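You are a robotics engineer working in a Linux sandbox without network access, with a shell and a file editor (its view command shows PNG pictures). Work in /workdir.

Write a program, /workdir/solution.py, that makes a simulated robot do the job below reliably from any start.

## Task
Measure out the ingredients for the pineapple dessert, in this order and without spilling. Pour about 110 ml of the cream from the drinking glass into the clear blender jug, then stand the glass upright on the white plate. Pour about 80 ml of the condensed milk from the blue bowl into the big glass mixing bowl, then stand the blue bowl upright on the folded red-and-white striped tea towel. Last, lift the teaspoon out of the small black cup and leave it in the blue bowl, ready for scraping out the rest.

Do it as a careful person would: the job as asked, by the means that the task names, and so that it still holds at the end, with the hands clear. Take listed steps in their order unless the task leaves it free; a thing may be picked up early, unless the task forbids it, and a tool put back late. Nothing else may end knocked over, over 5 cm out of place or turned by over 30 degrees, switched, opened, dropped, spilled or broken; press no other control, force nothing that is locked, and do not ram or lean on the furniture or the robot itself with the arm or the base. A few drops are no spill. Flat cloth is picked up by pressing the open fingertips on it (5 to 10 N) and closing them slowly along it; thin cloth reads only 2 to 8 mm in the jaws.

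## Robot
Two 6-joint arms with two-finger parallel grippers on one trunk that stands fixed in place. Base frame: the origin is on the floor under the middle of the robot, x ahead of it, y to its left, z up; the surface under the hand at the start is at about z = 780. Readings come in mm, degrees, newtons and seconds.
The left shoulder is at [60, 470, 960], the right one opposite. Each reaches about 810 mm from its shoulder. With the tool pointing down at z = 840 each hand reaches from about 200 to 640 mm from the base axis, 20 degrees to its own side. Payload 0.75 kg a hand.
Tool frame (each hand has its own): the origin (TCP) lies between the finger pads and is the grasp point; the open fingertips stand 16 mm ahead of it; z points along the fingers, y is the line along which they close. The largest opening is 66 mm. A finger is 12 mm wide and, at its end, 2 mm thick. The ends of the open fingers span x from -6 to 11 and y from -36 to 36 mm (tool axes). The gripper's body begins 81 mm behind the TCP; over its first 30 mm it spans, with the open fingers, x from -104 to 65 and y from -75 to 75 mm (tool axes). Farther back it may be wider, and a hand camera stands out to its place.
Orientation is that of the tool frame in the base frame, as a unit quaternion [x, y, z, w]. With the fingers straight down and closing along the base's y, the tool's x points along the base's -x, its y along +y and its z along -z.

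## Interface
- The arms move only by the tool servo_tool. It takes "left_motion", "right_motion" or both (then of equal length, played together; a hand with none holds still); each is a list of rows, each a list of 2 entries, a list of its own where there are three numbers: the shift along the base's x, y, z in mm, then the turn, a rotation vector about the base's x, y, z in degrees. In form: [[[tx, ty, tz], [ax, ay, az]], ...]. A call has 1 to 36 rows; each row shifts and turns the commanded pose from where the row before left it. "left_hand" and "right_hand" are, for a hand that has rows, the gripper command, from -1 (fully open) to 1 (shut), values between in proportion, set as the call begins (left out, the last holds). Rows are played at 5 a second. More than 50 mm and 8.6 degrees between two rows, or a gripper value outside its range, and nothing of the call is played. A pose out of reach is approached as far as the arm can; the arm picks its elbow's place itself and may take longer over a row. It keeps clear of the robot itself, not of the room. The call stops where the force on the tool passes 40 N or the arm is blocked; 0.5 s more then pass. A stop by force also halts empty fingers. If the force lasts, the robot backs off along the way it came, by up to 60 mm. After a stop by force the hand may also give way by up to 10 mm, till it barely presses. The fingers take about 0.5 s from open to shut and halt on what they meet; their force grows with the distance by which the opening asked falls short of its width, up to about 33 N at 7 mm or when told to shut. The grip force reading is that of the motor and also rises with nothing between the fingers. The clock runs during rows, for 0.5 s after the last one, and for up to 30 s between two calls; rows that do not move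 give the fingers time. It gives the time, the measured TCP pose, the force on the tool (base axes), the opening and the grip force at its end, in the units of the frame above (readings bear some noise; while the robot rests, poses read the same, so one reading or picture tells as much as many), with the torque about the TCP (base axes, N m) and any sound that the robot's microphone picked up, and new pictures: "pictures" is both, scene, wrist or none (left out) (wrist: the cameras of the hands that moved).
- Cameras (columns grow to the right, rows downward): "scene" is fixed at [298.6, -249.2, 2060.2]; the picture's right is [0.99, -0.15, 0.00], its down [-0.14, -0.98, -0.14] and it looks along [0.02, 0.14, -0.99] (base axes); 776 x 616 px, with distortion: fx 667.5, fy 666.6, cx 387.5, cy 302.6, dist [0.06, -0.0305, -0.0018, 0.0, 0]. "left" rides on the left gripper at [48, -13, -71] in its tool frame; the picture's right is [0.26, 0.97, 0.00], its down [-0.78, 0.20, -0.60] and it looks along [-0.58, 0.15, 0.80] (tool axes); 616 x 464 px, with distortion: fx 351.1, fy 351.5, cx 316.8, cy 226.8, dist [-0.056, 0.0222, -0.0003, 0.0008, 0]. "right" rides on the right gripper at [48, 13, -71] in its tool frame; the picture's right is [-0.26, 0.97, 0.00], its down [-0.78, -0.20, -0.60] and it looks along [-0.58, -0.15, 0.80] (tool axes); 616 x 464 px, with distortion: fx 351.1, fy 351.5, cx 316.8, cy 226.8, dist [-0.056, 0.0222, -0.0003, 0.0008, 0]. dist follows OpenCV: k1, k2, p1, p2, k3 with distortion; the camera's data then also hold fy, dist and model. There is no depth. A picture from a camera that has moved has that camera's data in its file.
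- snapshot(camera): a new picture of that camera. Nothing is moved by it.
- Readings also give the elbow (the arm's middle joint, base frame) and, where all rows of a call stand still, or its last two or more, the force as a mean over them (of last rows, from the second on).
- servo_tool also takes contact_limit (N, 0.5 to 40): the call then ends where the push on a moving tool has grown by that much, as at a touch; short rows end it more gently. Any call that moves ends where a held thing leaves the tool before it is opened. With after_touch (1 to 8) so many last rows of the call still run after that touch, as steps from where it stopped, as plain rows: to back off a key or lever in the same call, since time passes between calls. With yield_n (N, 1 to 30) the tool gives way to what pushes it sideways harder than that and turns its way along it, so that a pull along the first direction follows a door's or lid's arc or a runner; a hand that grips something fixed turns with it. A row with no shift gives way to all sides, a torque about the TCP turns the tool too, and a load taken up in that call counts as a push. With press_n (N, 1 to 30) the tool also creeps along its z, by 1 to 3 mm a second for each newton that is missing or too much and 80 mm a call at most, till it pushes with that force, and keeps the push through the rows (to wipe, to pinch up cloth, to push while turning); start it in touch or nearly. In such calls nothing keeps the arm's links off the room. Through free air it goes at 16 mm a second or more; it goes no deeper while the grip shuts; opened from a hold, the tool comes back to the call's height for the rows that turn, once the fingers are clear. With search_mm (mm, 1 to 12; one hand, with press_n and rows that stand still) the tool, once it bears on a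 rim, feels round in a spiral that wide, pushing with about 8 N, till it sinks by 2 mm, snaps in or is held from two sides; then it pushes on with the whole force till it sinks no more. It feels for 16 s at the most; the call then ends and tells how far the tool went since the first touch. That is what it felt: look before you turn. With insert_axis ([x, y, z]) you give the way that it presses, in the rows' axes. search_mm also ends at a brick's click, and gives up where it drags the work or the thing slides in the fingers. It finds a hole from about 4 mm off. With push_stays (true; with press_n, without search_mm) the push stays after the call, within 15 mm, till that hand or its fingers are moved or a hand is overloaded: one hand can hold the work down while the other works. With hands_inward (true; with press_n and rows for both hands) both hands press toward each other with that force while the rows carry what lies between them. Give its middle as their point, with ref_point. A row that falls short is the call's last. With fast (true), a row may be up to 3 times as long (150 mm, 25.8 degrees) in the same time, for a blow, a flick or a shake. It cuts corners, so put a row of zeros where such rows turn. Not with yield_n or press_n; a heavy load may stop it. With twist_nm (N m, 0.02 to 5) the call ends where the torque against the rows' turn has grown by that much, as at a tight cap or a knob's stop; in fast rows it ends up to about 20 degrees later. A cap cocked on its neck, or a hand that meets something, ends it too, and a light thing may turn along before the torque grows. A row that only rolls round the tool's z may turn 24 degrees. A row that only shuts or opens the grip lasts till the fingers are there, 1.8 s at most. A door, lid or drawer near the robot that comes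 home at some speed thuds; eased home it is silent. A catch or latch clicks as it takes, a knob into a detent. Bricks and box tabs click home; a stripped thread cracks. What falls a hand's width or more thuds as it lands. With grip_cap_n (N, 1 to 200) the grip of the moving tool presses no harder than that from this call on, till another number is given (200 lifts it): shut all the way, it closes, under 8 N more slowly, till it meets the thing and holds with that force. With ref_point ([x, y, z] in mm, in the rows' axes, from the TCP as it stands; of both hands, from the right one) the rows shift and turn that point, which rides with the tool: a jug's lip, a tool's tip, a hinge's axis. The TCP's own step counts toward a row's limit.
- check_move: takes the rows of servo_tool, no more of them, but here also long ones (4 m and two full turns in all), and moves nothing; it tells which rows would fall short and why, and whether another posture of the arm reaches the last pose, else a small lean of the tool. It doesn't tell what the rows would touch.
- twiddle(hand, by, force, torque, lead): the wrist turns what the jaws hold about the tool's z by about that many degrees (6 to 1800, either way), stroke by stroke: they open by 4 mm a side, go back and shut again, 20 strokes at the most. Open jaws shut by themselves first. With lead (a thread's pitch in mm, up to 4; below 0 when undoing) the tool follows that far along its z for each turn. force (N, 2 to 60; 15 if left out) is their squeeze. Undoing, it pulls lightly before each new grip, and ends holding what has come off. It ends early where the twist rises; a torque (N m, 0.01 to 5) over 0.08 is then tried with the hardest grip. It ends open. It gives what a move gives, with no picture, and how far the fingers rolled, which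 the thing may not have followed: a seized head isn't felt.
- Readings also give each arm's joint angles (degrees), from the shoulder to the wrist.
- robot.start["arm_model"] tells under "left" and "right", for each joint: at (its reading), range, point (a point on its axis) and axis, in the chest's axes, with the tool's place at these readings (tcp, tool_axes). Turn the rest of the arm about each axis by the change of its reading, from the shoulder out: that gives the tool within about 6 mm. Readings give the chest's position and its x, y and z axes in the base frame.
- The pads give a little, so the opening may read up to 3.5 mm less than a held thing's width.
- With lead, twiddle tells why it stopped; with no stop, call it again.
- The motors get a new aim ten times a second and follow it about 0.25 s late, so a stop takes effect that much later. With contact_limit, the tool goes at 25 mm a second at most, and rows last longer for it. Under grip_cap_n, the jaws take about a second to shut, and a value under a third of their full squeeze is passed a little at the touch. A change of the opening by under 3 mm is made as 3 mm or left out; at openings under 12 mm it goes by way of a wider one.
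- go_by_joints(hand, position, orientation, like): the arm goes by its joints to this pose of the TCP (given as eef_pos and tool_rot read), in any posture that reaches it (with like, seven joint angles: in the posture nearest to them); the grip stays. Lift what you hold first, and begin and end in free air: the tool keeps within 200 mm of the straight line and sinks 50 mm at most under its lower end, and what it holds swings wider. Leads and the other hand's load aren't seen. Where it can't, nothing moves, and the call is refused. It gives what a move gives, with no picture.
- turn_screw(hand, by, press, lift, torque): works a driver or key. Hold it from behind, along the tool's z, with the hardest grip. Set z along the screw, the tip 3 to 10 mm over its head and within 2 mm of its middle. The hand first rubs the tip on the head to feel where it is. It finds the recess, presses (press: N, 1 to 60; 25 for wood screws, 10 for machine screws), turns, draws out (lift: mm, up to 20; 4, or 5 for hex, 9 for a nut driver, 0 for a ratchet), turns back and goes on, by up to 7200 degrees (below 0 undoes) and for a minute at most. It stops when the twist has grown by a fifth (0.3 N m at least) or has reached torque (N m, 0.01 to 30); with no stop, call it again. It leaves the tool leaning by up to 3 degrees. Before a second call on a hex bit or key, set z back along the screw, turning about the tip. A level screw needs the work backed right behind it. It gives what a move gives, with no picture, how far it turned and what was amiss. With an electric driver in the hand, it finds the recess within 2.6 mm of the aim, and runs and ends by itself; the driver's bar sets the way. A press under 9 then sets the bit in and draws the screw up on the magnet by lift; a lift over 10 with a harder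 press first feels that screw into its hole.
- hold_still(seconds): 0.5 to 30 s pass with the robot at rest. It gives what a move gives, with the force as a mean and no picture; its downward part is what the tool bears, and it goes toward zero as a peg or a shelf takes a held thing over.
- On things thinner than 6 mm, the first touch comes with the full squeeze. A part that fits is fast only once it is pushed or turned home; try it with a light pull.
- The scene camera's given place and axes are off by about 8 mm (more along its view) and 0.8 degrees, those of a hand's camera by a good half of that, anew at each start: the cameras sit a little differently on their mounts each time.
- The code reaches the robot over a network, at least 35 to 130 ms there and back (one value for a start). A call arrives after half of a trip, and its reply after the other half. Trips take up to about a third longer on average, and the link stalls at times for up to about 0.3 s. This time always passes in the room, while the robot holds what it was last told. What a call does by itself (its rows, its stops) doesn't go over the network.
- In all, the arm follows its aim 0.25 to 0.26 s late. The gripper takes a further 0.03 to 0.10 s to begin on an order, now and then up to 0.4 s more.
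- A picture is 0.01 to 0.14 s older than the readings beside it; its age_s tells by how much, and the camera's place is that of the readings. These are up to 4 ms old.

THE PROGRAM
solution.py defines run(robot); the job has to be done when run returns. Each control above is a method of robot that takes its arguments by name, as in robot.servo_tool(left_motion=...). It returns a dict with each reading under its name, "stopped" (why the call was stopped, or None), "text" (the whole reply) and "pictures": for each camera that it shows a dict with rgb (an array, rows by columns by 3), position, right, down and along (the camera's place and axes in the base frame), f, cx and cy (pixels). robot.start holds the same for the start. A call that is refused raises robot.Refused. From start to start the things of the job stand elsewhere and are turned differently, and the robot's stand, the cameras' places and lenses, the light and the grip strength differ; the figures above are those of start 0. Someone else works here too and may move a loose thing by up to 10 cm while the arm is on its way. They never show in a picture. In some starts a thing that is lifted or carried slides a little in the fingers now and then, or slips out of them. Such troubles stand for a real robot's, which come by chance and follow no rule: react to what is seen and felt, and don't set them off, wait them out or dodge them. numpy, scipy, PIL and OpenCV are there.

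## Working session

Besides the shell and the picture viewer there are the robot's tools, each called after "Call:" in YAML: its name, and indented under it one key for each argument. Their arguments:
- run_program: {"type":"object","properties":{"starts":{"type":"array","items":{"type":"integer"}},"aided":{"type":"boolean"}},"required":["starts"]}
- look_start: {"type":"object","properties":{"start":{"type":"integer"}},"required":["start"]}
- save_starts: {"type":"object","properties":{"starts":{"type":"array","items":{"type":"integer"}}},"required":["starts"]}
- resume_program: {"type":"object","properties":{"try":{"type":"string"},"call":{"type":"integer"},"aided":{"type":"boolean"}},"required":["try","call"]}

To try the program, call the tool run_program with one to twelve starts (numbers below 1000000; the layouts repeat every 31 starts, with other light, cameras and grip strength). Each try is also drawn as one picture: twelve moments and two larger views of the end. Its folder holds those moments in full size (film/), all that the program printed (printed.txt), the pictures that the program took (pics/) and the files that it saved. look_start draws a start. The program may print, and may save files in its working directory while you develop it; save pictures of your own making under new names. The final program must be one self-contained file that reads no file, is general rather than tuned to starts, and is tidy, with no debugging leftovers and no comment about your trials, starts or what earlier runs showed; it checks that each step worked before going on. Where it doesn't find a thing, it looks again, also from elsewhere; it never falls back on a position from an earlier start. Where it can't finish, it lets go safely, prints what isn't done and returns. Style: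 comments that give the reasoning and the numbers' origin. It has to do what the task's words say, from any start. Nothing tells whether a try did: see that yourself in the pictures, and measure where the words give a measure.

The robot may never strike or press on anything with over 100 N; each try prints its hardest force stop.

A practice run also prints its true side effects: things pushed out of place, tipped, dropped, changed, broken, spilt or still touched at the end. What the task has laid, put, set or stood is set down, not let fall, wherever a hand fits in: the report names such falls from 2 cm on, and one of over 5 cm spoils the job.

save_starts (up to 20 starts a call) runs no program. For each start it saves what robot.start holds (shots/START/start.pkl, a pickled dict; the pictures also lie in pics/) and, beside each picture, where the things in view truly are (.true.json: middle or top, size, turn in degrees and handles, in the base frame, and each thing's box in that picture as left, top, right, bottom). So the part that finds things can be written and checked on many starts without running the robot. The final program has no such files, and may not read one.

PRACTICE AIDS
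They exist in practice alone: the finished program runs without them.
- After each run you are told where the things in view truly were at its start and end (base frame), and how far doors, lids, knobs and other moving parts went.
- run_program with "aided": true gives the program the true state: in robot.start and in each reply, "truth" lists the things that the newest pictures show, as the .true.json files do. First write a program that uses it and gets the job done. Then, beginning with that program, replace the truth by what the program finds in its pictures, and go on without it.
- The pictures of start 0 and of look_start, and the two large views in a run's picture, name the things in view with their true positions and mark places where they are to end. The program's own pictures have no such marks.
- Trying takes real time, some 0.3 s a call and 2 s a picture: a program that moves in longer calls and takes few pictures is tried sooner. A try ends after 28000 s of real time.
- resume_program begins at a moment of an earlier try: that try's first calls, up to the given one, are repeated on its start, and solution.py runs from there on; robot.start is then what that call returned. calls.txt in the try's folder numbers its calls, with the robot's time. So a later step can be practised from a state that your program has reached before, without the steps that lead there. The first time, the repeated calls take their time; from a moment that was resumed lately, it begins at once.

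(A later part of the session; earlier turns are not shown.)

```bash
cd /workdir/dev/src; cat a_geo.py b_eye.py
```

```text
import copy
from contextlib import suppress
from dataclasses import dataclass
from itertools import product

import cv2
import numpy as np
from numpy.linalg import inv, norm
from scipy import ndimage
from scipy.spatial.transform import Rotation

X, Y, Z = np.eye(3)
DEG = 180 / np.pi
TABLE = 780.0
WIDE, HALF_OPEN = 66, 33


class Trouble(Exception):
    """A step did not work out."""


class Dropped(Trouble):
    """What the hand held has left the fingers."""


class Unseen(Trouble):
    """A picture does not show what it should."""


def pose(p=(0, 0, 0), R=np.eye(3)):
    T = np.eye(4)
    T[:3, :3], T[:3, 3] = R, p
    return T


def turn(axis, degrees=1.0):
    return pose(R=cv2.Rodrigues(np.multiply(axis, degrees / DEG))[0])


def rotvec(T):
    return Rotation.from_matrix(T[:3, :3]).as_rotvec(degrees=True)


def apply(T, points):
    return np.asarray(points, float) @ T[:3, :3].T + T[:3, 3]


def unit(v):
    return v / max(norm(v), 1e-9)


def angle(a, b):
    return np.arctan2(norm(np.cross(a, b)), np.dot(a, b)) * DEG


def turn_onto(a, b):
    return turn(unit(np.cross(a, b)), angle(a, b))


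def heading(degrees):
    return turn(Z, degrees)[:3, 0]


def raised(T, height):
    return pose(height * Z) @ T


def upright(place, yaw):
    return pose(place) @ turn(Z, yaw)


def yaw_of(T):
    return np.arctan2(T[1, 0], T[0, 0]) * DEG


def step_between(A, B):
    """Shift and turn from pose A to pose B, in the base's axes."""
    return B[:3, 3] - A[:3, 3], rotvec(B @ inv(A))


def stepped(T, shift, rotation):
    return pose(T[:3, 3] + shift, (turn(rotation) @ T)[:3, :3])


def eased(n):
    """n fractions up to 1 that start and end slowly."""
    return (1 - np.cos(np.arange(1, n + 1) * np.pi / n)) / 2


def line(A, B, pace):
    """Poses from A to B; at most pace mm and pace / 5 degrees from one to the next."""
    shift, rotation = step_between(A, B)
    n = int(np.pi / 2 * max(norm(shift), 5 * norm(rotation)) / pace) + 1
    return [stepped(A, shift * s, rotation * s) for s in eased(n)]


def solve(misfit, x, outlier, rounds=4):
    """Gauss-Newton steps; errors larger than `outlier` count less and less."""
    for _ in range(rounds):
        errors = misfit(x)
        J = np.column_stack([(misfit(x + d) - errors) / 0.01 for d in 0.01 * np.eye(len(x))])
        weighted = J.T / (1 + (errors / outlier) ** 2)
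        x = x - np.linalg.solve(weighted @ J, weighted @ errors)
    return x


UPPER, FORE, WRIST, CRANK = 305.9, 300.0, 200.0, 11.31
JOINT_LOW = np.array([-175, -104, 33, -175, 15, -175])
JOINT_HIGH = np.array([175, 70, 178, 175, 126, 175])
SHOULDERS = {"left": np.array([60, 470, 960]), "right": np.array([60, -470, 960])}


def joints(side, T):
    w = T[:3, 3] - WRIST * T[:3, 2] - SHOULDERS[side]
    d = np.clip(norm(w), 50, UPPER + FORE - 0.01)
    base, rise = np.arctan2([w[1], w[2]], [w[0], norm(w[:2])]) * DEG
    a, b = (np.arccos((near**2 + d**2 - far**2) / (2 * near * d)) * DEG for near, far in ((UPPER, FORE), (FORE, UPPER)))
    x, y, z = ((turn(Z, base) @ turn(Y, b - rise))[:3, :3].T @ T[:3, :3]).T
    wrist = np.array([np.arctan2(z[1], -z[2]), np.arccos(np.clip(z[0], -1, 1)), np.arctan2(y[0], -x[0])]) * DEG
    return np.r_[base, 90 - rise - a - CRANK, a + b + CRANK, wrist]


def elbow_at(side, q):
    return SHOULDERS[side] + UPPER * (turn(Z, q[0]) @ turn(Y, q[1] + CRANK))[:3, 2]


def tool_at(side, q):
    forearm = turn(Z, q[0]) @ turn(Y, q[1] + q[2] - 90)
    z, y, x = (forearm @ turn(X, q[3]) @ turn(Y, q[4]) @ turn(X, q[5]))[:3, :3].T
    return pose(elbow_at(side, q) + FORE * forearm[:3, 0] + WRIST * z, np.column_stack([-x, y, z]))


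def swing(side, A, B):
    """Poses from A to B with all joints turning evenly."""
    a, b = joints(side, A), joints(side, B)
    n = int(max(np.abs(b - a).sum() / 6, norm(B[:3, 3] - A[:3, 3]) / 25)) + 1
    return [tool_at(side, a + (b - a) * (i + 1) / n) for i in range(n)]


def hand_balls(width):
    fingers = [(0, s * (width / 2 + y), z, r) for s in (1, -1) for y, z, r in ((2, 10, 7), (7, -12, 14), (16, -45, 26))]
    rail = [(0, y, -103, 30) for y in (-52, -25, 0, 25, 52)]
    return np.array(fingers + rail + [(-48, 0, -108, 30), (-82, 0, -108, 30), (48, 0, -88, 22), (0, 0, -150, 40), (0, 0, -200, 42)])


def gap(points, radii, obstacles):
    x, y, radius, foot, top = np.array(obstacles, float).T[..., None]
    beside = np.maximum(np.hypot(points[:, 0] - x, points[:, 1] - y) - radius, 0)
    above = np.maximum(np.maximum(points[:, 2] - top, foot - points[:, 2]), 0)
    return (np.hypot(beside, above) - radii).min()


def clearance(side, poses, obstacles, width, load=None):
    balls = hand_balls(width)
    if load is not None:
        balls = np.vstack([balls, np.column_stack([load, np.zeros(len(load))])])
    forearms = [np.linspace(apply(T, -WRIST * Z), elbow_at(side, joints(side, T)), 4)[1:] for T in poses]
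    points = np.vstack([apply(T, balls[:, :3]) for T in poses] + forearms)
    return gap(points, np.r_[np.tile(balls[:, 3], len(poses)), [45] * 3 * len(poses)], obstacles)


def joint_room(side, poses):
    q = np.array([joints(side, T) for T in poses])
    if np.abs(np.diff(q, axis=0)).max(initial=0) > 150:
        return -100
    return np.minimum(q - JOINT_LOW, JOINT_HIGH - q).min()


def merit(side, poses, obstacles, width, load=None):
    clear, room = clearance(side, poses, obstacles, width, load), joint_room(side, poses)
    return min(clear, 1.5 * room, 40) + 0.1 * min(clear, 45) + 0.1 * min(room, 35)


def mount_of(side):
    s = 1 if side == "right" else -1
    axes = [[-0.256 * s, -0.7757, -0.577], [0.9667, -0.2053 * s, -0.1526 * s], [0, -0.5967, 0.8024]]
    return pose((48, 12.7 * s, -71.5), Rotation.from_matrix(axes).as_matrix())


class Camera:
    """A picture with the pose T that it was taken from. Hidden pixels are NaN."""

    def __init__(self, picture):
        self.rgb = picture["rgb"].astype(np.float32)
        axes = np.column_stack([picture[k] for k in ("right", "down", "along")])
        self.T = pose(picture["position"], Rotation.from_matrix(axes).as_matrix())
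        self.f = np.array([picture["f"], picture.get("fy", picture["f"])])
        self.centre = np.array([picture["cx"], picture["cy"]])
        self.dist = picture.get("dist", np.zeros(5))

    def placed(self, T):
        other = copy.copy(self)
        other.T = T
        return other

    def seen_from(self, frame):
        return self.placed(inv(frame) @ self.T)

    def project(self, points):
        c = (points - self.T[:3, 3]) @ self.T[:3, :3]
        x, y = (np.clip(c[..., i] / np.maximum(c[..., 2], 1), -2, 2) for i in (0, 1))
        k1, k2, p1, p2, k3 = self.dist
        r2 = x * x + y * y
        g = 1 + r2 * (k1 + r2 * (k2 + r2 * k3))
        u = x * g + 2 * p1 * x * y + p2 * (r2 + 2 * x * x)
        v = y * g + 2 * p2 * x * y + p1 * (r2 + 2 * y * y)
        return np.stack([u, v], -1) * self.f + self.centre

    def across(self, points, ahead):
        """Pixels of a curve's points and its normals there; ahead: points a little farther along."""
        uv = self.project(points)
        d = self.project(ahead) - uv
        return uv, np.stack([d[..., 1], -d[..., 0]], -1) / (norm(d, axis=-1, keepdims=True) + 1e-9)

    def colours(self, uv):
        return cv2.remap(self.rgb, uv.astype(np.float32), None, cv2.INTER_LINEAR, borderValue=(np.nan,) * 3)

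    def hide(self, outlines):
        mask = np.zeros(self.rgb.shape[:2], np.uint8)
        for uv in outlines:
            cv2.fillConvexPoly(mask, cv2.convexHull(uv.astype(np.int32)), 1)
        self.rgb = np.where(cv2.dilate(mask, np.ones((7, 7)))[..., None], np.float32("nan"), self.rgb)


GREY = (1 / 3, 1 / 3, 1 / 3)


def find_edges(camera, uv, normals, span, mix):
    t = np.arange(-span - 3, span + 3.1, 0.25)
    profile = camera.colours(uv[:, None] + normals[:, None] * t[:, None])
    slope = 4 * ndimage.gaussian_filter1d(profile, 4, axis=1, order=1, truncate=2.5)
    response = norm(slope, axis=2) if mix is None else -slope @ mix
    response = np.nan_to_num(response, nan=-1e3)
    near = np.flatnonzero(np.abs(t) <= span)
    best = near[response[:, near].argmax(1)]
    a, b, c = (response[np.arange(len(uv)), best + k] for k in (-1, 0, 1))
    peak = (b > a) & (b >= c) & (np.minimum(a, c) > -1e3)
    at = t[best] + peak * 0.125 * (a - c) / np.minimum(a - 2 * b + c, -1e-6)
    return uv + normals * at[:, None], peak * b


FINGER = np.array([[14.0, 12.5, -11.6], [8.6, 0.2, 15.8], [-1.4, -0.2, 14.9], [-14.6, 3.4, -21.6]])


def on_fingers(points, width):
    return [((points + [0, width / 2, 0]) * [1, s, 1])[::s] for s in (1, -1)]


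def fit_mount(side, camera, width):
    edges = [(a, b, n) for c in on_fingers(FINGER, width) for a, b, n in zip(c, c[1:], (14, 4, 14))]
    P = np.vstack([np.linspace(a, b, n + 2)[1:-1] for a, b, n in edges])
    ahead = P + np.vstack([np.tile((b - a) / 100, (n, 1)) for a, b, n in edges])
    nominal = mount_of(side)

    def mounted(x):
        return camera.placed(pose(x[:3]) @ nominal @ turn(x[3:]))

    shifts = np.mgrid[-14:15, -14:15, -14:15].reshape(3, -1).T
    uv, normals = camera.placed(nominal).across(P - shifts[:, None], ahead - shifts[:, None])
    # The fingers are black or, facing the window, blue-grey: red less 0.7 blue is near 0 for both.
    outer, inner = (camera.colours(uv + s * normals) @ (1, 0, -0.7) for s in (-3, 3))
    x = np.r_[shifts[np.nan_to_num(np.clip(outer - inner, -25, 25)).mean(1).argmax()], 0.0, 0, 0]
    for span in (5, 2):
        uv, normals = mounted(x).across(P, ahead)
        found, strength = find_edges(camera, uv, normals, span, GREY)
        weights = normals * (strength > 2)[:, None] / 0.3
        x = solve(lambda x: np.r_[((mounted(x).project(P) - found) * weights).sum(1), x[:3] / 5, x[3:] / 0.4], x, span)
    return mounted(x).T


AROUND = np.arange(120) * 2 * np.pi / 120


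def ring(radius, z=0.0, a=AROUND):
    return np.stack(np.broadcast_arrays(radius * np.cos(a), radius * np.sin(a), z), -1)


def finger_outlines(camera, width):
    wedge = np.vstack([FINGER, 2 * FINGER[0] - FINGER[1], 1.8 * FINGER[3] - 0.8 * FINGER[2]])
    root = np.vstack([ring(28, y, AROUND[::5])[:, [0, 2, 1]] + [-2, 0, -51] for y in (11, 28)])
    roots = [camera.project(P) for P in on_fingers(root, width)]
    return [camera.project(P) for P in on_fingers(wedge, width)] + [np.vstack([uv, uv + [0, 500]]) for uv in roots]


LIGHT, BLUE, RED = range(3)


def shades(rgb):
    r, g, b = np.moveaxis(np.log(rgb + 8), -1, 0)
    return np.log(rgb.mean(-1) + 8), b - r, r - g


def match(camera, pattern, centre, reach, step, in_view):
    pad = int(max(max(sum(pairs, ())) for _, _, pairs, _ in pattern) / step) + 2
    nx, ny = np.ceil(np.broadcast_to(reach, 2) / step).astype(int)
    grid = centre + step * np.moveaxis(np.mgrid[-nx - pad : nx + pad + 1, -ny - pad : ny + pad + 1, :1], 0, -1)[:, :, 0]
    plans = {z: shades(camera.colours(camera.project(grid + z * Z))) for z in {term[0] for term in pattern}}

    def shifted(plan, dx, dy):
        move = np.array([[1, 0, pad + dy / step], [0, 1, pad + dx / step]])
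        return cv2.warpAffine(plan, move, (2 * ny + 1, 2 * nx + 1), flags=cv2.INTER_LINEAR | cv2.WARP_INVERSE_MAP)

    spokes = ring(1, a=AROUND[::3])[:, :2]
    votes = cast = 0
    for z, shade, pairs, full in pattern:
        for spoke in spokes:
            at = {r: shifted(plans[z][shade], *(r * spoke)) for r in set(sum(pairs, ()))}
            vote = np.clip(np.min([at[more] - at[less] for more, less in pairs], 0) / full, -1, 1)
            votes, cast = votes + np.nan_to_num(vote), cast + np.isfinite(vote)
    score = votes / np.maximum(cast, in_view * len(spokes) * len(pattern))
    best = np.unravel_index(score.argmax(), score.shape)
    blobs = ndimage.label(score >= score[best] - 0.06)[0]
    return grid[pad:-pad, pad:-pad][blobs == blobs[best]].mean(0), score[best]


@dataclass(eq=False)
class Thing:
    name: str
    top: float
    pattern: list
    solids: list
    in_view: float = 0.45
    filled: list = None

    @property
    def radius(self):
        return max(solid[0] for solid in self.solids)


GLASS = Thing("drinking glass", 872, [(0, LIGHT, ((43, 38.3), (33.5, 38.3)), 0.06), (-42, BLUE, ((27, 42),), 0.12), (-42, LIGHT, ((27, 42),), 0.15)], [(40, 780, 872)])
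JUG = Thing("blender jug", 1001, [(0, LIGHT, ((80, 73.5),), 0.25), (0, BLUE, ((73.5, 80),), 0.15), (-209, BLUE, ((39, 53),), 0.25)], [(62, 780, 880), (78, 880, 1001)])
PLATE = Thing("white plate", 800, [(0, BLUE, ((94, 105),), 0.3), (0, LIGHT, ((94, 105),), 0.2), (0, BLUE, ((70, 110),), 0.3)], [(100, 780, 800)])
BOWL = Thing("blue bowl", 841, [(0, BLUE, ((62, 72),), 0.8), (0, BLUE, ((62, 35),), 0.8)], [(67, 780, 841)])
MIXING_BOWL = Thing("mixing bowl", 881, [(0, LIGHT, ((120, 112),), 0.08), (-98, LIGHT, ((38, 50),), 0.06), (-98, LIGHT, ((68, 56),), 0.04)], [(95, 780, 830), (115, 830, 881)],
                    filled=[(0, LIGHT, ((120, 112),), 0.08), (0, LIGHT, ((122, 110),), 0.05), (-90, LIGHT, ((40, 74),), 0.12)])
TOWEL = Thing("tea towel", 798, [(0, RED, ((r, 122),), 0.5) for r in (30, 55, 76)], [(105, 780, 799)], in_view=0.9)
CUP = Thing("black cup", 836, [(0, LIGHT, ((41, 29),), 0.6), (0, LIGHT, ((41, 15),), 0.6), (0, RED, ((41, 25),), 0.15)], [(35, 780, 836), (70, 850, 890)])
PAN = Thing("saucepan", 878, [(0, BLUE, ((93, 102),), 0.25), (0, LIGHT, ((93, 86),), 0.2)], [(98, 780, 882)])
THINGS = [GLASS, JUG, PLATE, BOWL, MIXING_BOWL, TOWEL, CUP]


def jug_handle(camera, axis):
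    a = AROUND[:, None]

    def light(radius, z, aside=0):
        return shades(camera.colours(camera.project(axis + ring(np.array(radius), z, a + aside / DEG))))[LIGHT]

    radii = np.arange(100, 121, 2)
    spot = np.minimum(light(radii, -14, -9), light(radii, -14, 9)) - light(radii, -14)
    radii = np.arange(80, 88)
    spout = np.minimum(light(radii + 5, 0, 180), np.minimum(light(radii, 0, 160), light(radii, 0, 200))) - light(radii, 0, 180)
    score = sum(np.nan_to_num(np.clip(cue, 0, 0.6)).max(1) for cue in (spot, spout))
    return AROUND[ndimage.gaussian_filter1d(score, 1, mode="wrap").argmax()] * DEG
```

```bash
cd /workdir/dev/src; cat c_vessel.py c_zspoon.py d_hand.py
```

```text
@dataclass
class Vessel:
    thing: Thing
    side: str
    receiver: Thing
    stand: Thing
    stand_z: float
    millilitres: float
    rim: float
    foot: float
    depths: tuple
    radii: tuple
    gauge: float
    rim_mix: tuple
    clear: bool
    band: tuple
    beside: tuple
    pool_mix: tuple
    hue_step: float
    grip_radius: float
    grip_depth: float
    play: float
    flare: float
    lip: float
    yaws: range
    look_from: float
    run_off: float
    lead: float
    least_overlap: float

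    @property
    def height(self):
        return self.thing.top - TABLE

    def inside(self, depth):
        return np.interp(depth, self.depths, self.radii)

    def volume(self, level):
        depth = np.linspace(level, self.depths[-1], 100)
        return self.gauge * np.mean(np.pi * self.inside(depth) ** 2) * (depth[-1] - level) / 1000

    def tilt_keeping(self, volume):
        tilts = np.arange(1.0, 90)
        depth = np.linspace(0, self.depths[-1], 200)
        r = self.inside(depth)
        chord = np.clip((r[0] - depth / np.tan(tilts / DEG)[:, None]) / r, -1, 1)
        kept = (r**2 * (np.arccos(chord) - chord * np.sqrt(1 - chord**2))).mean(1) * depth[-1] / 1000
        return np.interp(-volume, -self.gauge * kept, tilts)

    def shore(self, level, slope, a=AROUND):
        depth = level
        for _ in range(5):
            depth = level - self.inside(depth) * (slope[0] * np.cos(a) + slope[1] * np.sin(a))
        return ring(self.inside(depth), -depth, a)

    def outline(self):
        return np.vstack([ring(r, -self.height * s, AROUND[::8]) for s, r in zip((0, 0.5, 1), np.linspace(self.rim + 1, self.foot, 3))])

    def grip(self, lift=0.0):
        downward = pose(R=np.column_stack([Y, X, -Z]))
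        return pose(-self.grip_radius * X) @ turn(Y, -self.flare) @ pose((lift - self.grip_depth) * Z) @ downward @ turn(Y, 35)


CREAM = Vessel(
    GLASS, "right", JUG, PLATE, stand_z=789, millilitres=110, rim=37.3, foot=35, depths=(0, 84), radii=(37.7, 33.3), gauge=1.0,
    rim_mix=(0.7, 0, -0.3), clear=True, band=(37.6, 38.8), beside=(35, 41.5), pool_mix=None, hue_step=0.25,
    grip_radius=35.5, grip_depth=10, play=6, flare=0, lip=-12, yaws=range(-35, 41, 5), look_from=175, run_off=6, lead=-4.5, least_overlap=13,
)
MILK = Vessel(
    BOWL, "left", MIXING_BOWL, TOWEL, stand_z=798, millilitres=80, rim=66.5, foot=42, depths=(0, 22.3, 33, 54), radii=(64, 55.4, 51, 40), gauge=1.07,
    rim_mix=(-1, 0, 1), clear=False, band=(65,), beside=(68,), pool_mix=(1, 0, -0.3), hue_step=0.8,
    grip_radius=64, grip_depth=13, play=0.5, flare=20, lip=0, yaws=range(-90, 21, 5), look_from=230, run_off=10, lead=-3, least_overlap=17,
)


@dataclass
class Sighting:
    """A vessel's pose, its level and the vertical, and how much of rim and shore bears them out."""

    V: np.ndarray
    level: float
    up: np.ndarray
    rim_share: float
    pool_share: float

    # A right fit is borne out along 50 to 100 % of what is in view, a wrong one along 40 % at most.
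    @property
    def rim_seen(self):
        return self.rim_share > 0.42

    @property
    def pool_seen(self):
        return self.pool_share > 0.55


def seen_inside(vessel, camera, points):
    """Which of these points on the wall face the camera with their inner side."""
    flare = (vessel.inside(-points[:, 2] - 2) - vessel.inside(2 - points[:, 2])) / 4
    to_camera = camera.T[:3, 3] - points
    inward = -(to_camera[:, :2] * points[:, :2]).sum(1) / norm(points[:, :2], axis=1)
    return (inward + flare * to_camera[:, 2]) / norm(to_camera, axis=1) > 0.06 + 0.4 * flare


def shades_at(camera, poses, points):
    """Shades at these points of a vessel, for each of its trial poses."""
    return shades(camera.colours(camera.project(points @ poses[:, :3, :3].transpose(0, 2, 1) + poses[:, None, :3, 3])))


def rim_votes(vessel, camera, poses, a):
    """For each pose and each point round the rim: from -1 to 1, how much it looks like the rim.

    The bowl's is bluer than anything round it. The glass's is darker than what lies beside it or,
    where it catches the light, bluer.
    """

    def at(radius):
        light, blue, _ = shades_at(camera, poses, ring(radius, a=a))
        return blue - light * vessel.clear

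    band, beside = (np.fmax.reduce([at(radius) for radius in radii]) for radii in (vessel.band, vessel.beside))
    return np.clip((band - beside) / 0.5, -1, 1)


def search_vessel(vessel, camera, V, up, about, spread, levels=None, doubt=0):
    """The best of many trial poses round V, shifted and turned in the frame `about` by up to spread,
    and of levels in the given range. The best trials are tried again with less and less scatter."""

    def likeness(points, poses):  # 1 for the pool's hue, falling to 0 for that of what lies round it
        return np.maximum(1 - np.abs(shades_at(camera, poses, points)[BLUE] - hue) / vessel.hue_step, 0)

    if levels:
        hue = np.nanmedian(shades_at(camera, V[None], ring(np.linspace(3, 25, 6)[:, None], -levels[0]).reshape(-1, 3))[BLUE])
    random, a = np.random.default_rng(0), AROUND[::3]
    x = random.uniform(-1, 1, (8000, 9))
    for scatter in (0.25, 0.17, 0.11, 0.07, 0.04, 0.02, 0):
        moves = np.tile(np.eye(4), (len(x), 1, 1))
        moves[:, :3, 3], moves[:, :3, :3] = x[:, :3] * spread[:3], Rotation.from_rotvec(x[:, 3:6] * spread[3:], degrees=True).as_matrix()
        poses = about @ moves @ inv(about) @ V
        votes = np.nan_to_num(rim_votes(vessel, camera, poses, a))
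        level = np.interp(x[:, 8:], (-1, 1), levels or (0, 0))
        ups = up + x[:, 6:8] @ V[:3, :2].T * doubt / DEG
        if levels:
            u = (ups[:, None] @ poses[:, :3, :3]).transpose(2, 0, 1)
            shore, margin = vessel.shore(level, -u[:2] / u[2], a), (0.02 + scatter / 2) * np.array([1, 1, 0])
            votes += np.nan_to_num(likeness(shore * (1 - margin), poses) - likeness(shore * (1 + margin), poses)) / 2
        order = np.argsort(0.02 * (x[:, :8] ** 2).sum(1) - votes.mean(1))
        x = np.repeat(x[order[:50]], 40, axis=0) + scatter * random.normal(size=(2000, 9)) * (np.arange(2000) % 40 > 0)[:, None]
    return poses[order[0]], level[order[0], 0], unit(ups[order[0]])


def fit_vessel(vessel, camera, V, level, start, up, standing):
    """Fit rim and, if level is given, shore to the edges in the picture.

    The unknowns are the vessel's shift and tilt, the level, and the pool's slope in the vessel.
    """

    def placed(x):
        return V @ pose(x[:3]) @ turn([x[3], x[4], 0])

    def slope(x):
        return x[6:] / DEG * (not standing)

    def curves(x, a=AROUND):
        return [ring(vessel.rim, 0.0, a)] + ([vessel.shore(x[5], slope(x), a)] if level else [])

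    def off_level(x, up=up):
        u = up @ placed(x)[:3, :3]
        return (u[:2] / u[2] + slope(x)) * DEG * bool(standing or level)

    def off_pads(x):  # the pads' middle plane lies 2.8 mm inside the rim's edge
        _, _, lean, aside = placed(x)[1]
        return (aside - vessel.rim * np.sqrt(1 - lean**2) + 2.8) / vessel.play * (not standing)

    x = np.r_[np.zeros(5), level, 0, 0]
    x[6:] = -off_level(x, start)
    guess = x.copy()
    pixels_per_mm = camera.f[0] / norm(V[:3, 3] - camera.T[:3, 3])
    for span in np.maximum(np.array([1.5, 1, 0.7, 0.5]) * pixels_per_mm, 2):
        eye, edges = camera.seen_from(placed(x)), []
        for points, ahead, mix, all_round in zip(curves(x), curves(x, AROUND + 0.01), (vessel.rim_mix, vessel.pool_mix), (vessel.clear, False)):
            uv, normals = eye.across(points, ahead)
            found, strength = find_edges(eye, uv, -normals, span, mix)
            in_view = np.isfinite(eye.colours(uv[None])[0, :, 0]) & (seen_inside(vessel, eye, points - 2 * Z) | all_round)
            good = in_view & (strength > max(2.0, 0.2 * np.percentile(strength, 90)))
            edges.append((found, normals * good[:, None], good, in_view))

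        def misfit(x):  # edges in pixels, and what was expected in units of its likely error
            eye = camera.seen_from(placed(x))
            off_edges = [((eye.project(P) - found) * normals).sum(1) for P, (found, normals, _, _) in zip(curves(x), edges)]
            return np.concatenate(off_edges + [(x - guess) / 10, off_level(x) / (3 if standing else 2), [off_pads(x)]])

        outlier = np.r_[[span / 4] * len(AROUND) * len(edges), [np.inf] * 11]
        x = solve(misfit, solve(misfit, x, 4 * outlier, 2), outlier)
    _, _, good, in_view = map(np.array, zip(*edges))
    good &= np.abs(misfit(x)[:-11].reshape(len(edges), -1)) < 1
    good[0] &= rim_votes(vessel, camera, placed(x)[None], AROUND)[0] > 0.2
    shares = good.sum(1) / np.maximum(in_view.sum(1), len(AROUND) / 4)
    return Sighting(placed(x), x[5], unit(placed(x)[:3, :3] @ np.r_[-slope(x), 1]), *np.r_[shares, 0][:2])


def sight_vessel(vessel, camera, V, up, standing, levels=None):
    """Find a vessel expected at V and, if a range of levels is given, its level; all in the tool frame."""

    def found(V, about, spread, levels=None):
        return fit_vessel(vessel, camera, *search_vessel(vessel, camera, V, up, about, spread, levels, 0 if standing else 4), up, standing)

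    if not standing:  # it can slide between the pads and swivel about them, but hardly leave their plane
        return found(V, np.eye(4), (8, 4, 12, 5, 20, 5), levels)
    centre, _ = max((match(camera.seen_from(V), vessel.thing.pattern, z * Z, 130, 2, 1) for z in range(-16, 17, 4)), key=lambda m: m[1])
    seen = max((found(G, G, (10, 10, 16, 3, 3, 0)) for G in (V, V @ pose(centre))), key=lambda fit: fit.rim_share)
    return found(seen.V, seen.V, (1, 1, 2, 6, 6, 0), levels) if levels else seen


def squared(V):
    """A held vessel's pose in the tool frame, spun so that the fingers are at its -x."""
    x, y, _ = -inv(V)[:3, 3]
    return V @ turn(Z, np.arctan2(y, x) * DEG)


# The spoon's frame has its origin at the end of the handle, z along the handle toward the head, and
# x out of its upper face. The spoon is 140 mm long; BELLY is the point of the head that it rests on.
BELLY = np.array([-12, 0, 135])
SPOON = np.array([(0, 0, 50), (0, 0, 75), (0, 0, 100), (-5, 15, 120), (-5, -15, 120), BELLY])


def spoon_pose(belly, bearing, slope):
    """The spoon with its handle pointing along the heading `bearing` and rising by `slope`."""
    return upright(belly, bearing) @ turn(Y, -slope) @ pose(R=np.column_stack([Z, Y, -X])) @ pose(-BELLY)


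def handle_outline(margin=0.0):
    """Up one edge of the handle, round its end and down the other."""
    z, a = np.arange(4.0, 61, 3), np.linspace(-1.2, 1.2, 9)
    half = np.interp(z, (4, 12, 22, 35, 50, 64), (4.25, 4.35, 4.25, 3.95, 3.3, 2.4)) + margin
    y, z = np.r_[-half[::-1], half[0] * np.sin(a), half], np.r_[z[::-1], 4 - (4 + margin) * np.cos(a), z]
    return np.column_stack([np.interp(z, (0, 16, 26, 50, 64), (0, -2.5, -2.4, -0.5, 0)), y, z])  # the end curls up


def swung(S, bearing):
    """The spoon turned about the vertical through the end of its handle."""
    return stepped(S, 0, bearing * Z)


def find_spoon(camera, poses, reach, step):
    """The best of these poses, shifted level by up to reach: steel is bluer than the wood round it."""
    n = int(reach / step)
    shifts = step * np.mgrid[-n : n + 1, -n : n + 1, :1].reshape(3, -1).T[:, None]
    outer = handle_outline(3.5)[::2]
    inner = np.maximum(outer * [1, 0, 1], (-9, 0, 4))
    best = (-1, poses[0])
    for S in poses:
        on, off = (shades(camera.colours(camera.project(apply(S, points) + shifts)))[BLUE] for points in (inner, outer))
        votes = np.nan_to_num(np.clip((on - off) / 0.3, -1, 1))
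        score = np.minimum(votes, votes[:, ::-1]).mean(1)  # both sides have to agree
        best = max(best, (score.max(), pose(shifts[score.argmax(), 0]) @ S), key=lambda b: b[0])
    return best


def fit_spoon(camera, S):
    """Fit the handle's outline to its edges; its width in the picture gives its distance."""
    points = handle_outline()
    ahead = points + np.gradient(points, axis=0) / 100

    def eye(x):
        return camera.seen_from(pose(x[:3]) @ swung(S, x[3]))

    x = np.zeros(4)
    for span in (12, 6, 3, 2):
        uv, normals = eye(x).across(points, ahead)
        normals *= np.sign(((uv - uv.mean(0)) * normals).sum())
        found, strength = find_edges(camera, uv, normals, span, (-1, 0, 1))
        weights = normals * (strength > 3)[:, None]
        x = solve(lambda x: np.r_[((eye(x).project(points) - found) * weights).sum(1), x / 5], x, np.r_[[span / 2] * len(points), [np.inf] * 4])
    return pose(x[:3]) @ swung(S, x[3])


def crosses_rim(camera):
    """Whether something breaks the blue rim for 4 degrees, as the handle does; camera in the bowl's frame."""
    blue = shades(camera.colours(camera.project(ring(np.array([[62], [64], [66]]), a=np.arange(360) / DEG))))[BLUE].max(0)
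    return ndimage.minimum_filter1d(blue < 0.4 * np.nanmedian(blue), 4, mode="wrap").any()


SIGHT = unit(np.array([0, -0.27, 1]))  # in a hand camera's axes, just clear of the fingertips


class Hand:
    """One arm with its gripper and camera.

    aim is the pose last commanded and reading the pose that the motors report; the soft joints
    leave the two up to 25 mm apart. lean turns the reading into the fingers' true direction.
    """

    def __init__(self, robot, side):
        self.robot, self.side = robot, side
        self.held = None  # points on what the fingers hold, in the tool frame
        self.lean = np.eye(4)
        self.note(robot.start)
        self.aim = self.reading
        self.mount = fit_mount(side, Camera(robot.start["pictures"][side]), self.width)

    def note(self, reply):
        rotation = Rotation.from_quat(reply[self.side + "_tool_rot"]).as_matrix()
        self.reading = pose(reply[self.side + "_eef_pos"], rotation)
        self.width = reply[self.side + "_width"]
        self.push = reply[self.side + "_ft_force"][2]
        stopped = reply.get("stopped") or ""
        if stopped:
            self.aim = self.reading
        # Empty jaws shut to 0; the thinnest thing held, the bowl's wall, reads 3 mm.
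        if self.held is not None and (self.width < 1 or "left the tool" in stopped):
            self.held = None
            raise Dropped(f"the load slipped out of the {self.side} hand")
        if stopped:
            raise Trouble(f"the {self.side} arm stopped: {stopped}")

    @property
    def at(self):
        return self.reading @ self.lean

    @property
    def up(self):
        """The vertical, in the tool frame."""
        return self.at[2, :3]

    def level_by(self, up):
        """Take the vertical from a liquid's surface; the readings are never 9 degrees off."""
        if angle(up, self.reading[2, :3]) < 9:
            self.lean = turn_onto(up, self.reading[2, :3])

    def play(self, aims, opening=None, still=0):
        """Command these poses, five a second, then rest for `still` rows."""
        steps = [self.aim]
        for aim in aims:
            start = steps[-1]
            shift, rotation = step_between(start, aim)
            n = int(max(norm(shift) / 45, norm(rotation) / 8)) + 1  # a row may be 50 mm and 8.6 degrees
            steps += [stepped(start, shift * (k + 1) / n, rotation * (k + 1) / n) for k in range(n)]
        steps += steps[-1:] * still
        for first in range(0, len(steps) - 1, 36):
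            part = steps[first : first + 37]
            order = {self.side + "_motion": [np.array(step_between(a, b)).tolist() for a, b in zip(part, part[1:])]}
            if opening is not None:
                order[self.side + "_hand"] = 1 - 2 * opening / WIDE
            reply = self.robot.servo_tool(**order)
            self.aim = part[-1]
            self.note(reply)
            if "out of reach" in reply["text"]:  # the rest of the rows has not been played
                self.aim = self.reading
                return

    def follow(self, poses, **options):
        """Take the fingers through these poses, aiming beyond them by the present sag."""
        shift, rotation = step_between(self.at, self.aim @ self.lean)
        # A lag beyond what the load can explain comes from a contact and must not wind up.
        shift, rotation = unit(shift) * min(norm(shift), 40), unit(rotation) * min(norm(rotation), 9)
        aims = [stepped(T, shift, rotation) @ inv(self.lean) for T in poses]
        self.play(line(self.aim, aims[0], 35) + aims[1:], **options)

    def trace(self, poses, **options):
        """Like follow, but the distance from the first pose fades out on the way."""
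        shift, rotation = step_between(poses[0], self.at)
        self.follow([stepped(T, shift * s, rotation * s) for T, s in zip(poses[1:], 1 - eased(len(poses) - 1))], **options)

    def reach(self, goal, pace, within, **options):
        """Go straight to goal and correct until within so many mm and half as many degrees."""
        for _ in range(4):
            self.follow(line(self.at, goal, pace), still=1, **options)
            shift, rotation = step_between(self.at, goal)
            if norm(shift) < within and norm(rotation) < within / 2:
                break

    def view(self, T, target, distance):
        """The pose, turned like T, that shows target just above the fingertips in the picture."""
        return pose(target - T[:3, :3] @ apply(self.mount, distance * SIGHT), T[:3, :3])

    def close_in(self, T, grip, sight, name):
        """Bring the open fingers round the thing at T in stages, looking again at each.

        grip(back) is the tool's pose in the thing's frame, that far short of the grip;
        sight(T) gives the thing's pose from a new picture. Returns its last pose.
        """
        # Half open, the jaws have 12 mm to spare on each side once they are astride.
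        for back, slack in ((55, 25), (30, 12), (0, 12), (0, 9), (0, 7)):
            self.reach(T @ grip(back), 20, 5 if back > 30 else 2, opening=HALF_OPEN)
            T = sight(T)
            miss = norm(step_between(self.at, T @ grip(back))[0])
            log("miss", back, miss, T[:3, 3])
            if miss > slack:
                raise Trouble(f"the {name} is no longer where it was")
            if not back and miss < 3:
                break
        return T

    def shut_on(self, name, outline):
        self.play([], opening=0, still=6)
        if self.width < 1.5:
            raise Trouble(f"the fingers missed the {name}")
        self.held = outline

    def lower_until_borne(self, depth):
        """Sink in steps of 2.5 mm until something takes the weight, by `depth` mm at most."""
        heights, pushes = [], []
        for _ in range(int(depth / 2.5)):
            self.play([raised(self.aim, -2.5)], still=1)
            heights.append(self.reading[2, 3])
            pushes.append(self.push)
            log("down", self.at[2, 3], self.push, self.aim[2, 3] - self.reading[2, 3])
            # Friction shows as a steady push. A contact adds 1 N a mm with the arm stretched and
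            # 5 N a mm with it folded; a soft one shows first in that the hand no longer sinks.
            stalled = len(heights) > 3 and heights[-4] - heights[-1] < 3.5
            if self.push > min(pushes[-6:]) + (4 if stalled else 10):
                return self.play([raised(self.aim, 3)], still=1)

    def release(self):
        """Open in two stages, so that a finger inside a vessel does not shove it."""
        self.held = None
        for opening in (20, HALF_OPEN):
            if self.width < opening - 3:
                self.play([], opening=opening, still=3)

    def wait(self, seconds):
        self.note(self.robot.hold_still(seconds=seconds))

    def look(self):
        """A picture from the hand's camera, placed in the tool frame, without the fingers."""
        camera = Camera(self.robot.snapshot(camera=self.side)["pictures"][self.side]).placed(self.mount)
        camera.hide(finger_outlines(camera, self.width))
        return camera

    def bulk(self, T):
        """Centres and radii of balls that cover arm, hand and load with the tool at T."""
        balls = hand_balls(self.width)
        elbow = elbow_at(self.side, joints(self.side, T))
        arm = np.vstack([np.linspace(apply(T, -WRIST * Z), elbow, 8), np.linspace(elbow, SHOULDERS[self.side], 8)])
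        load = np.empty((0, 3)) if self.held is None else apply(T, self.held)
        return np.vstack([apply(T, balls[:, :3]), arm, load]), np.r_[balls[:, 3], [45] * len(arm), [12] * len(load)]
```

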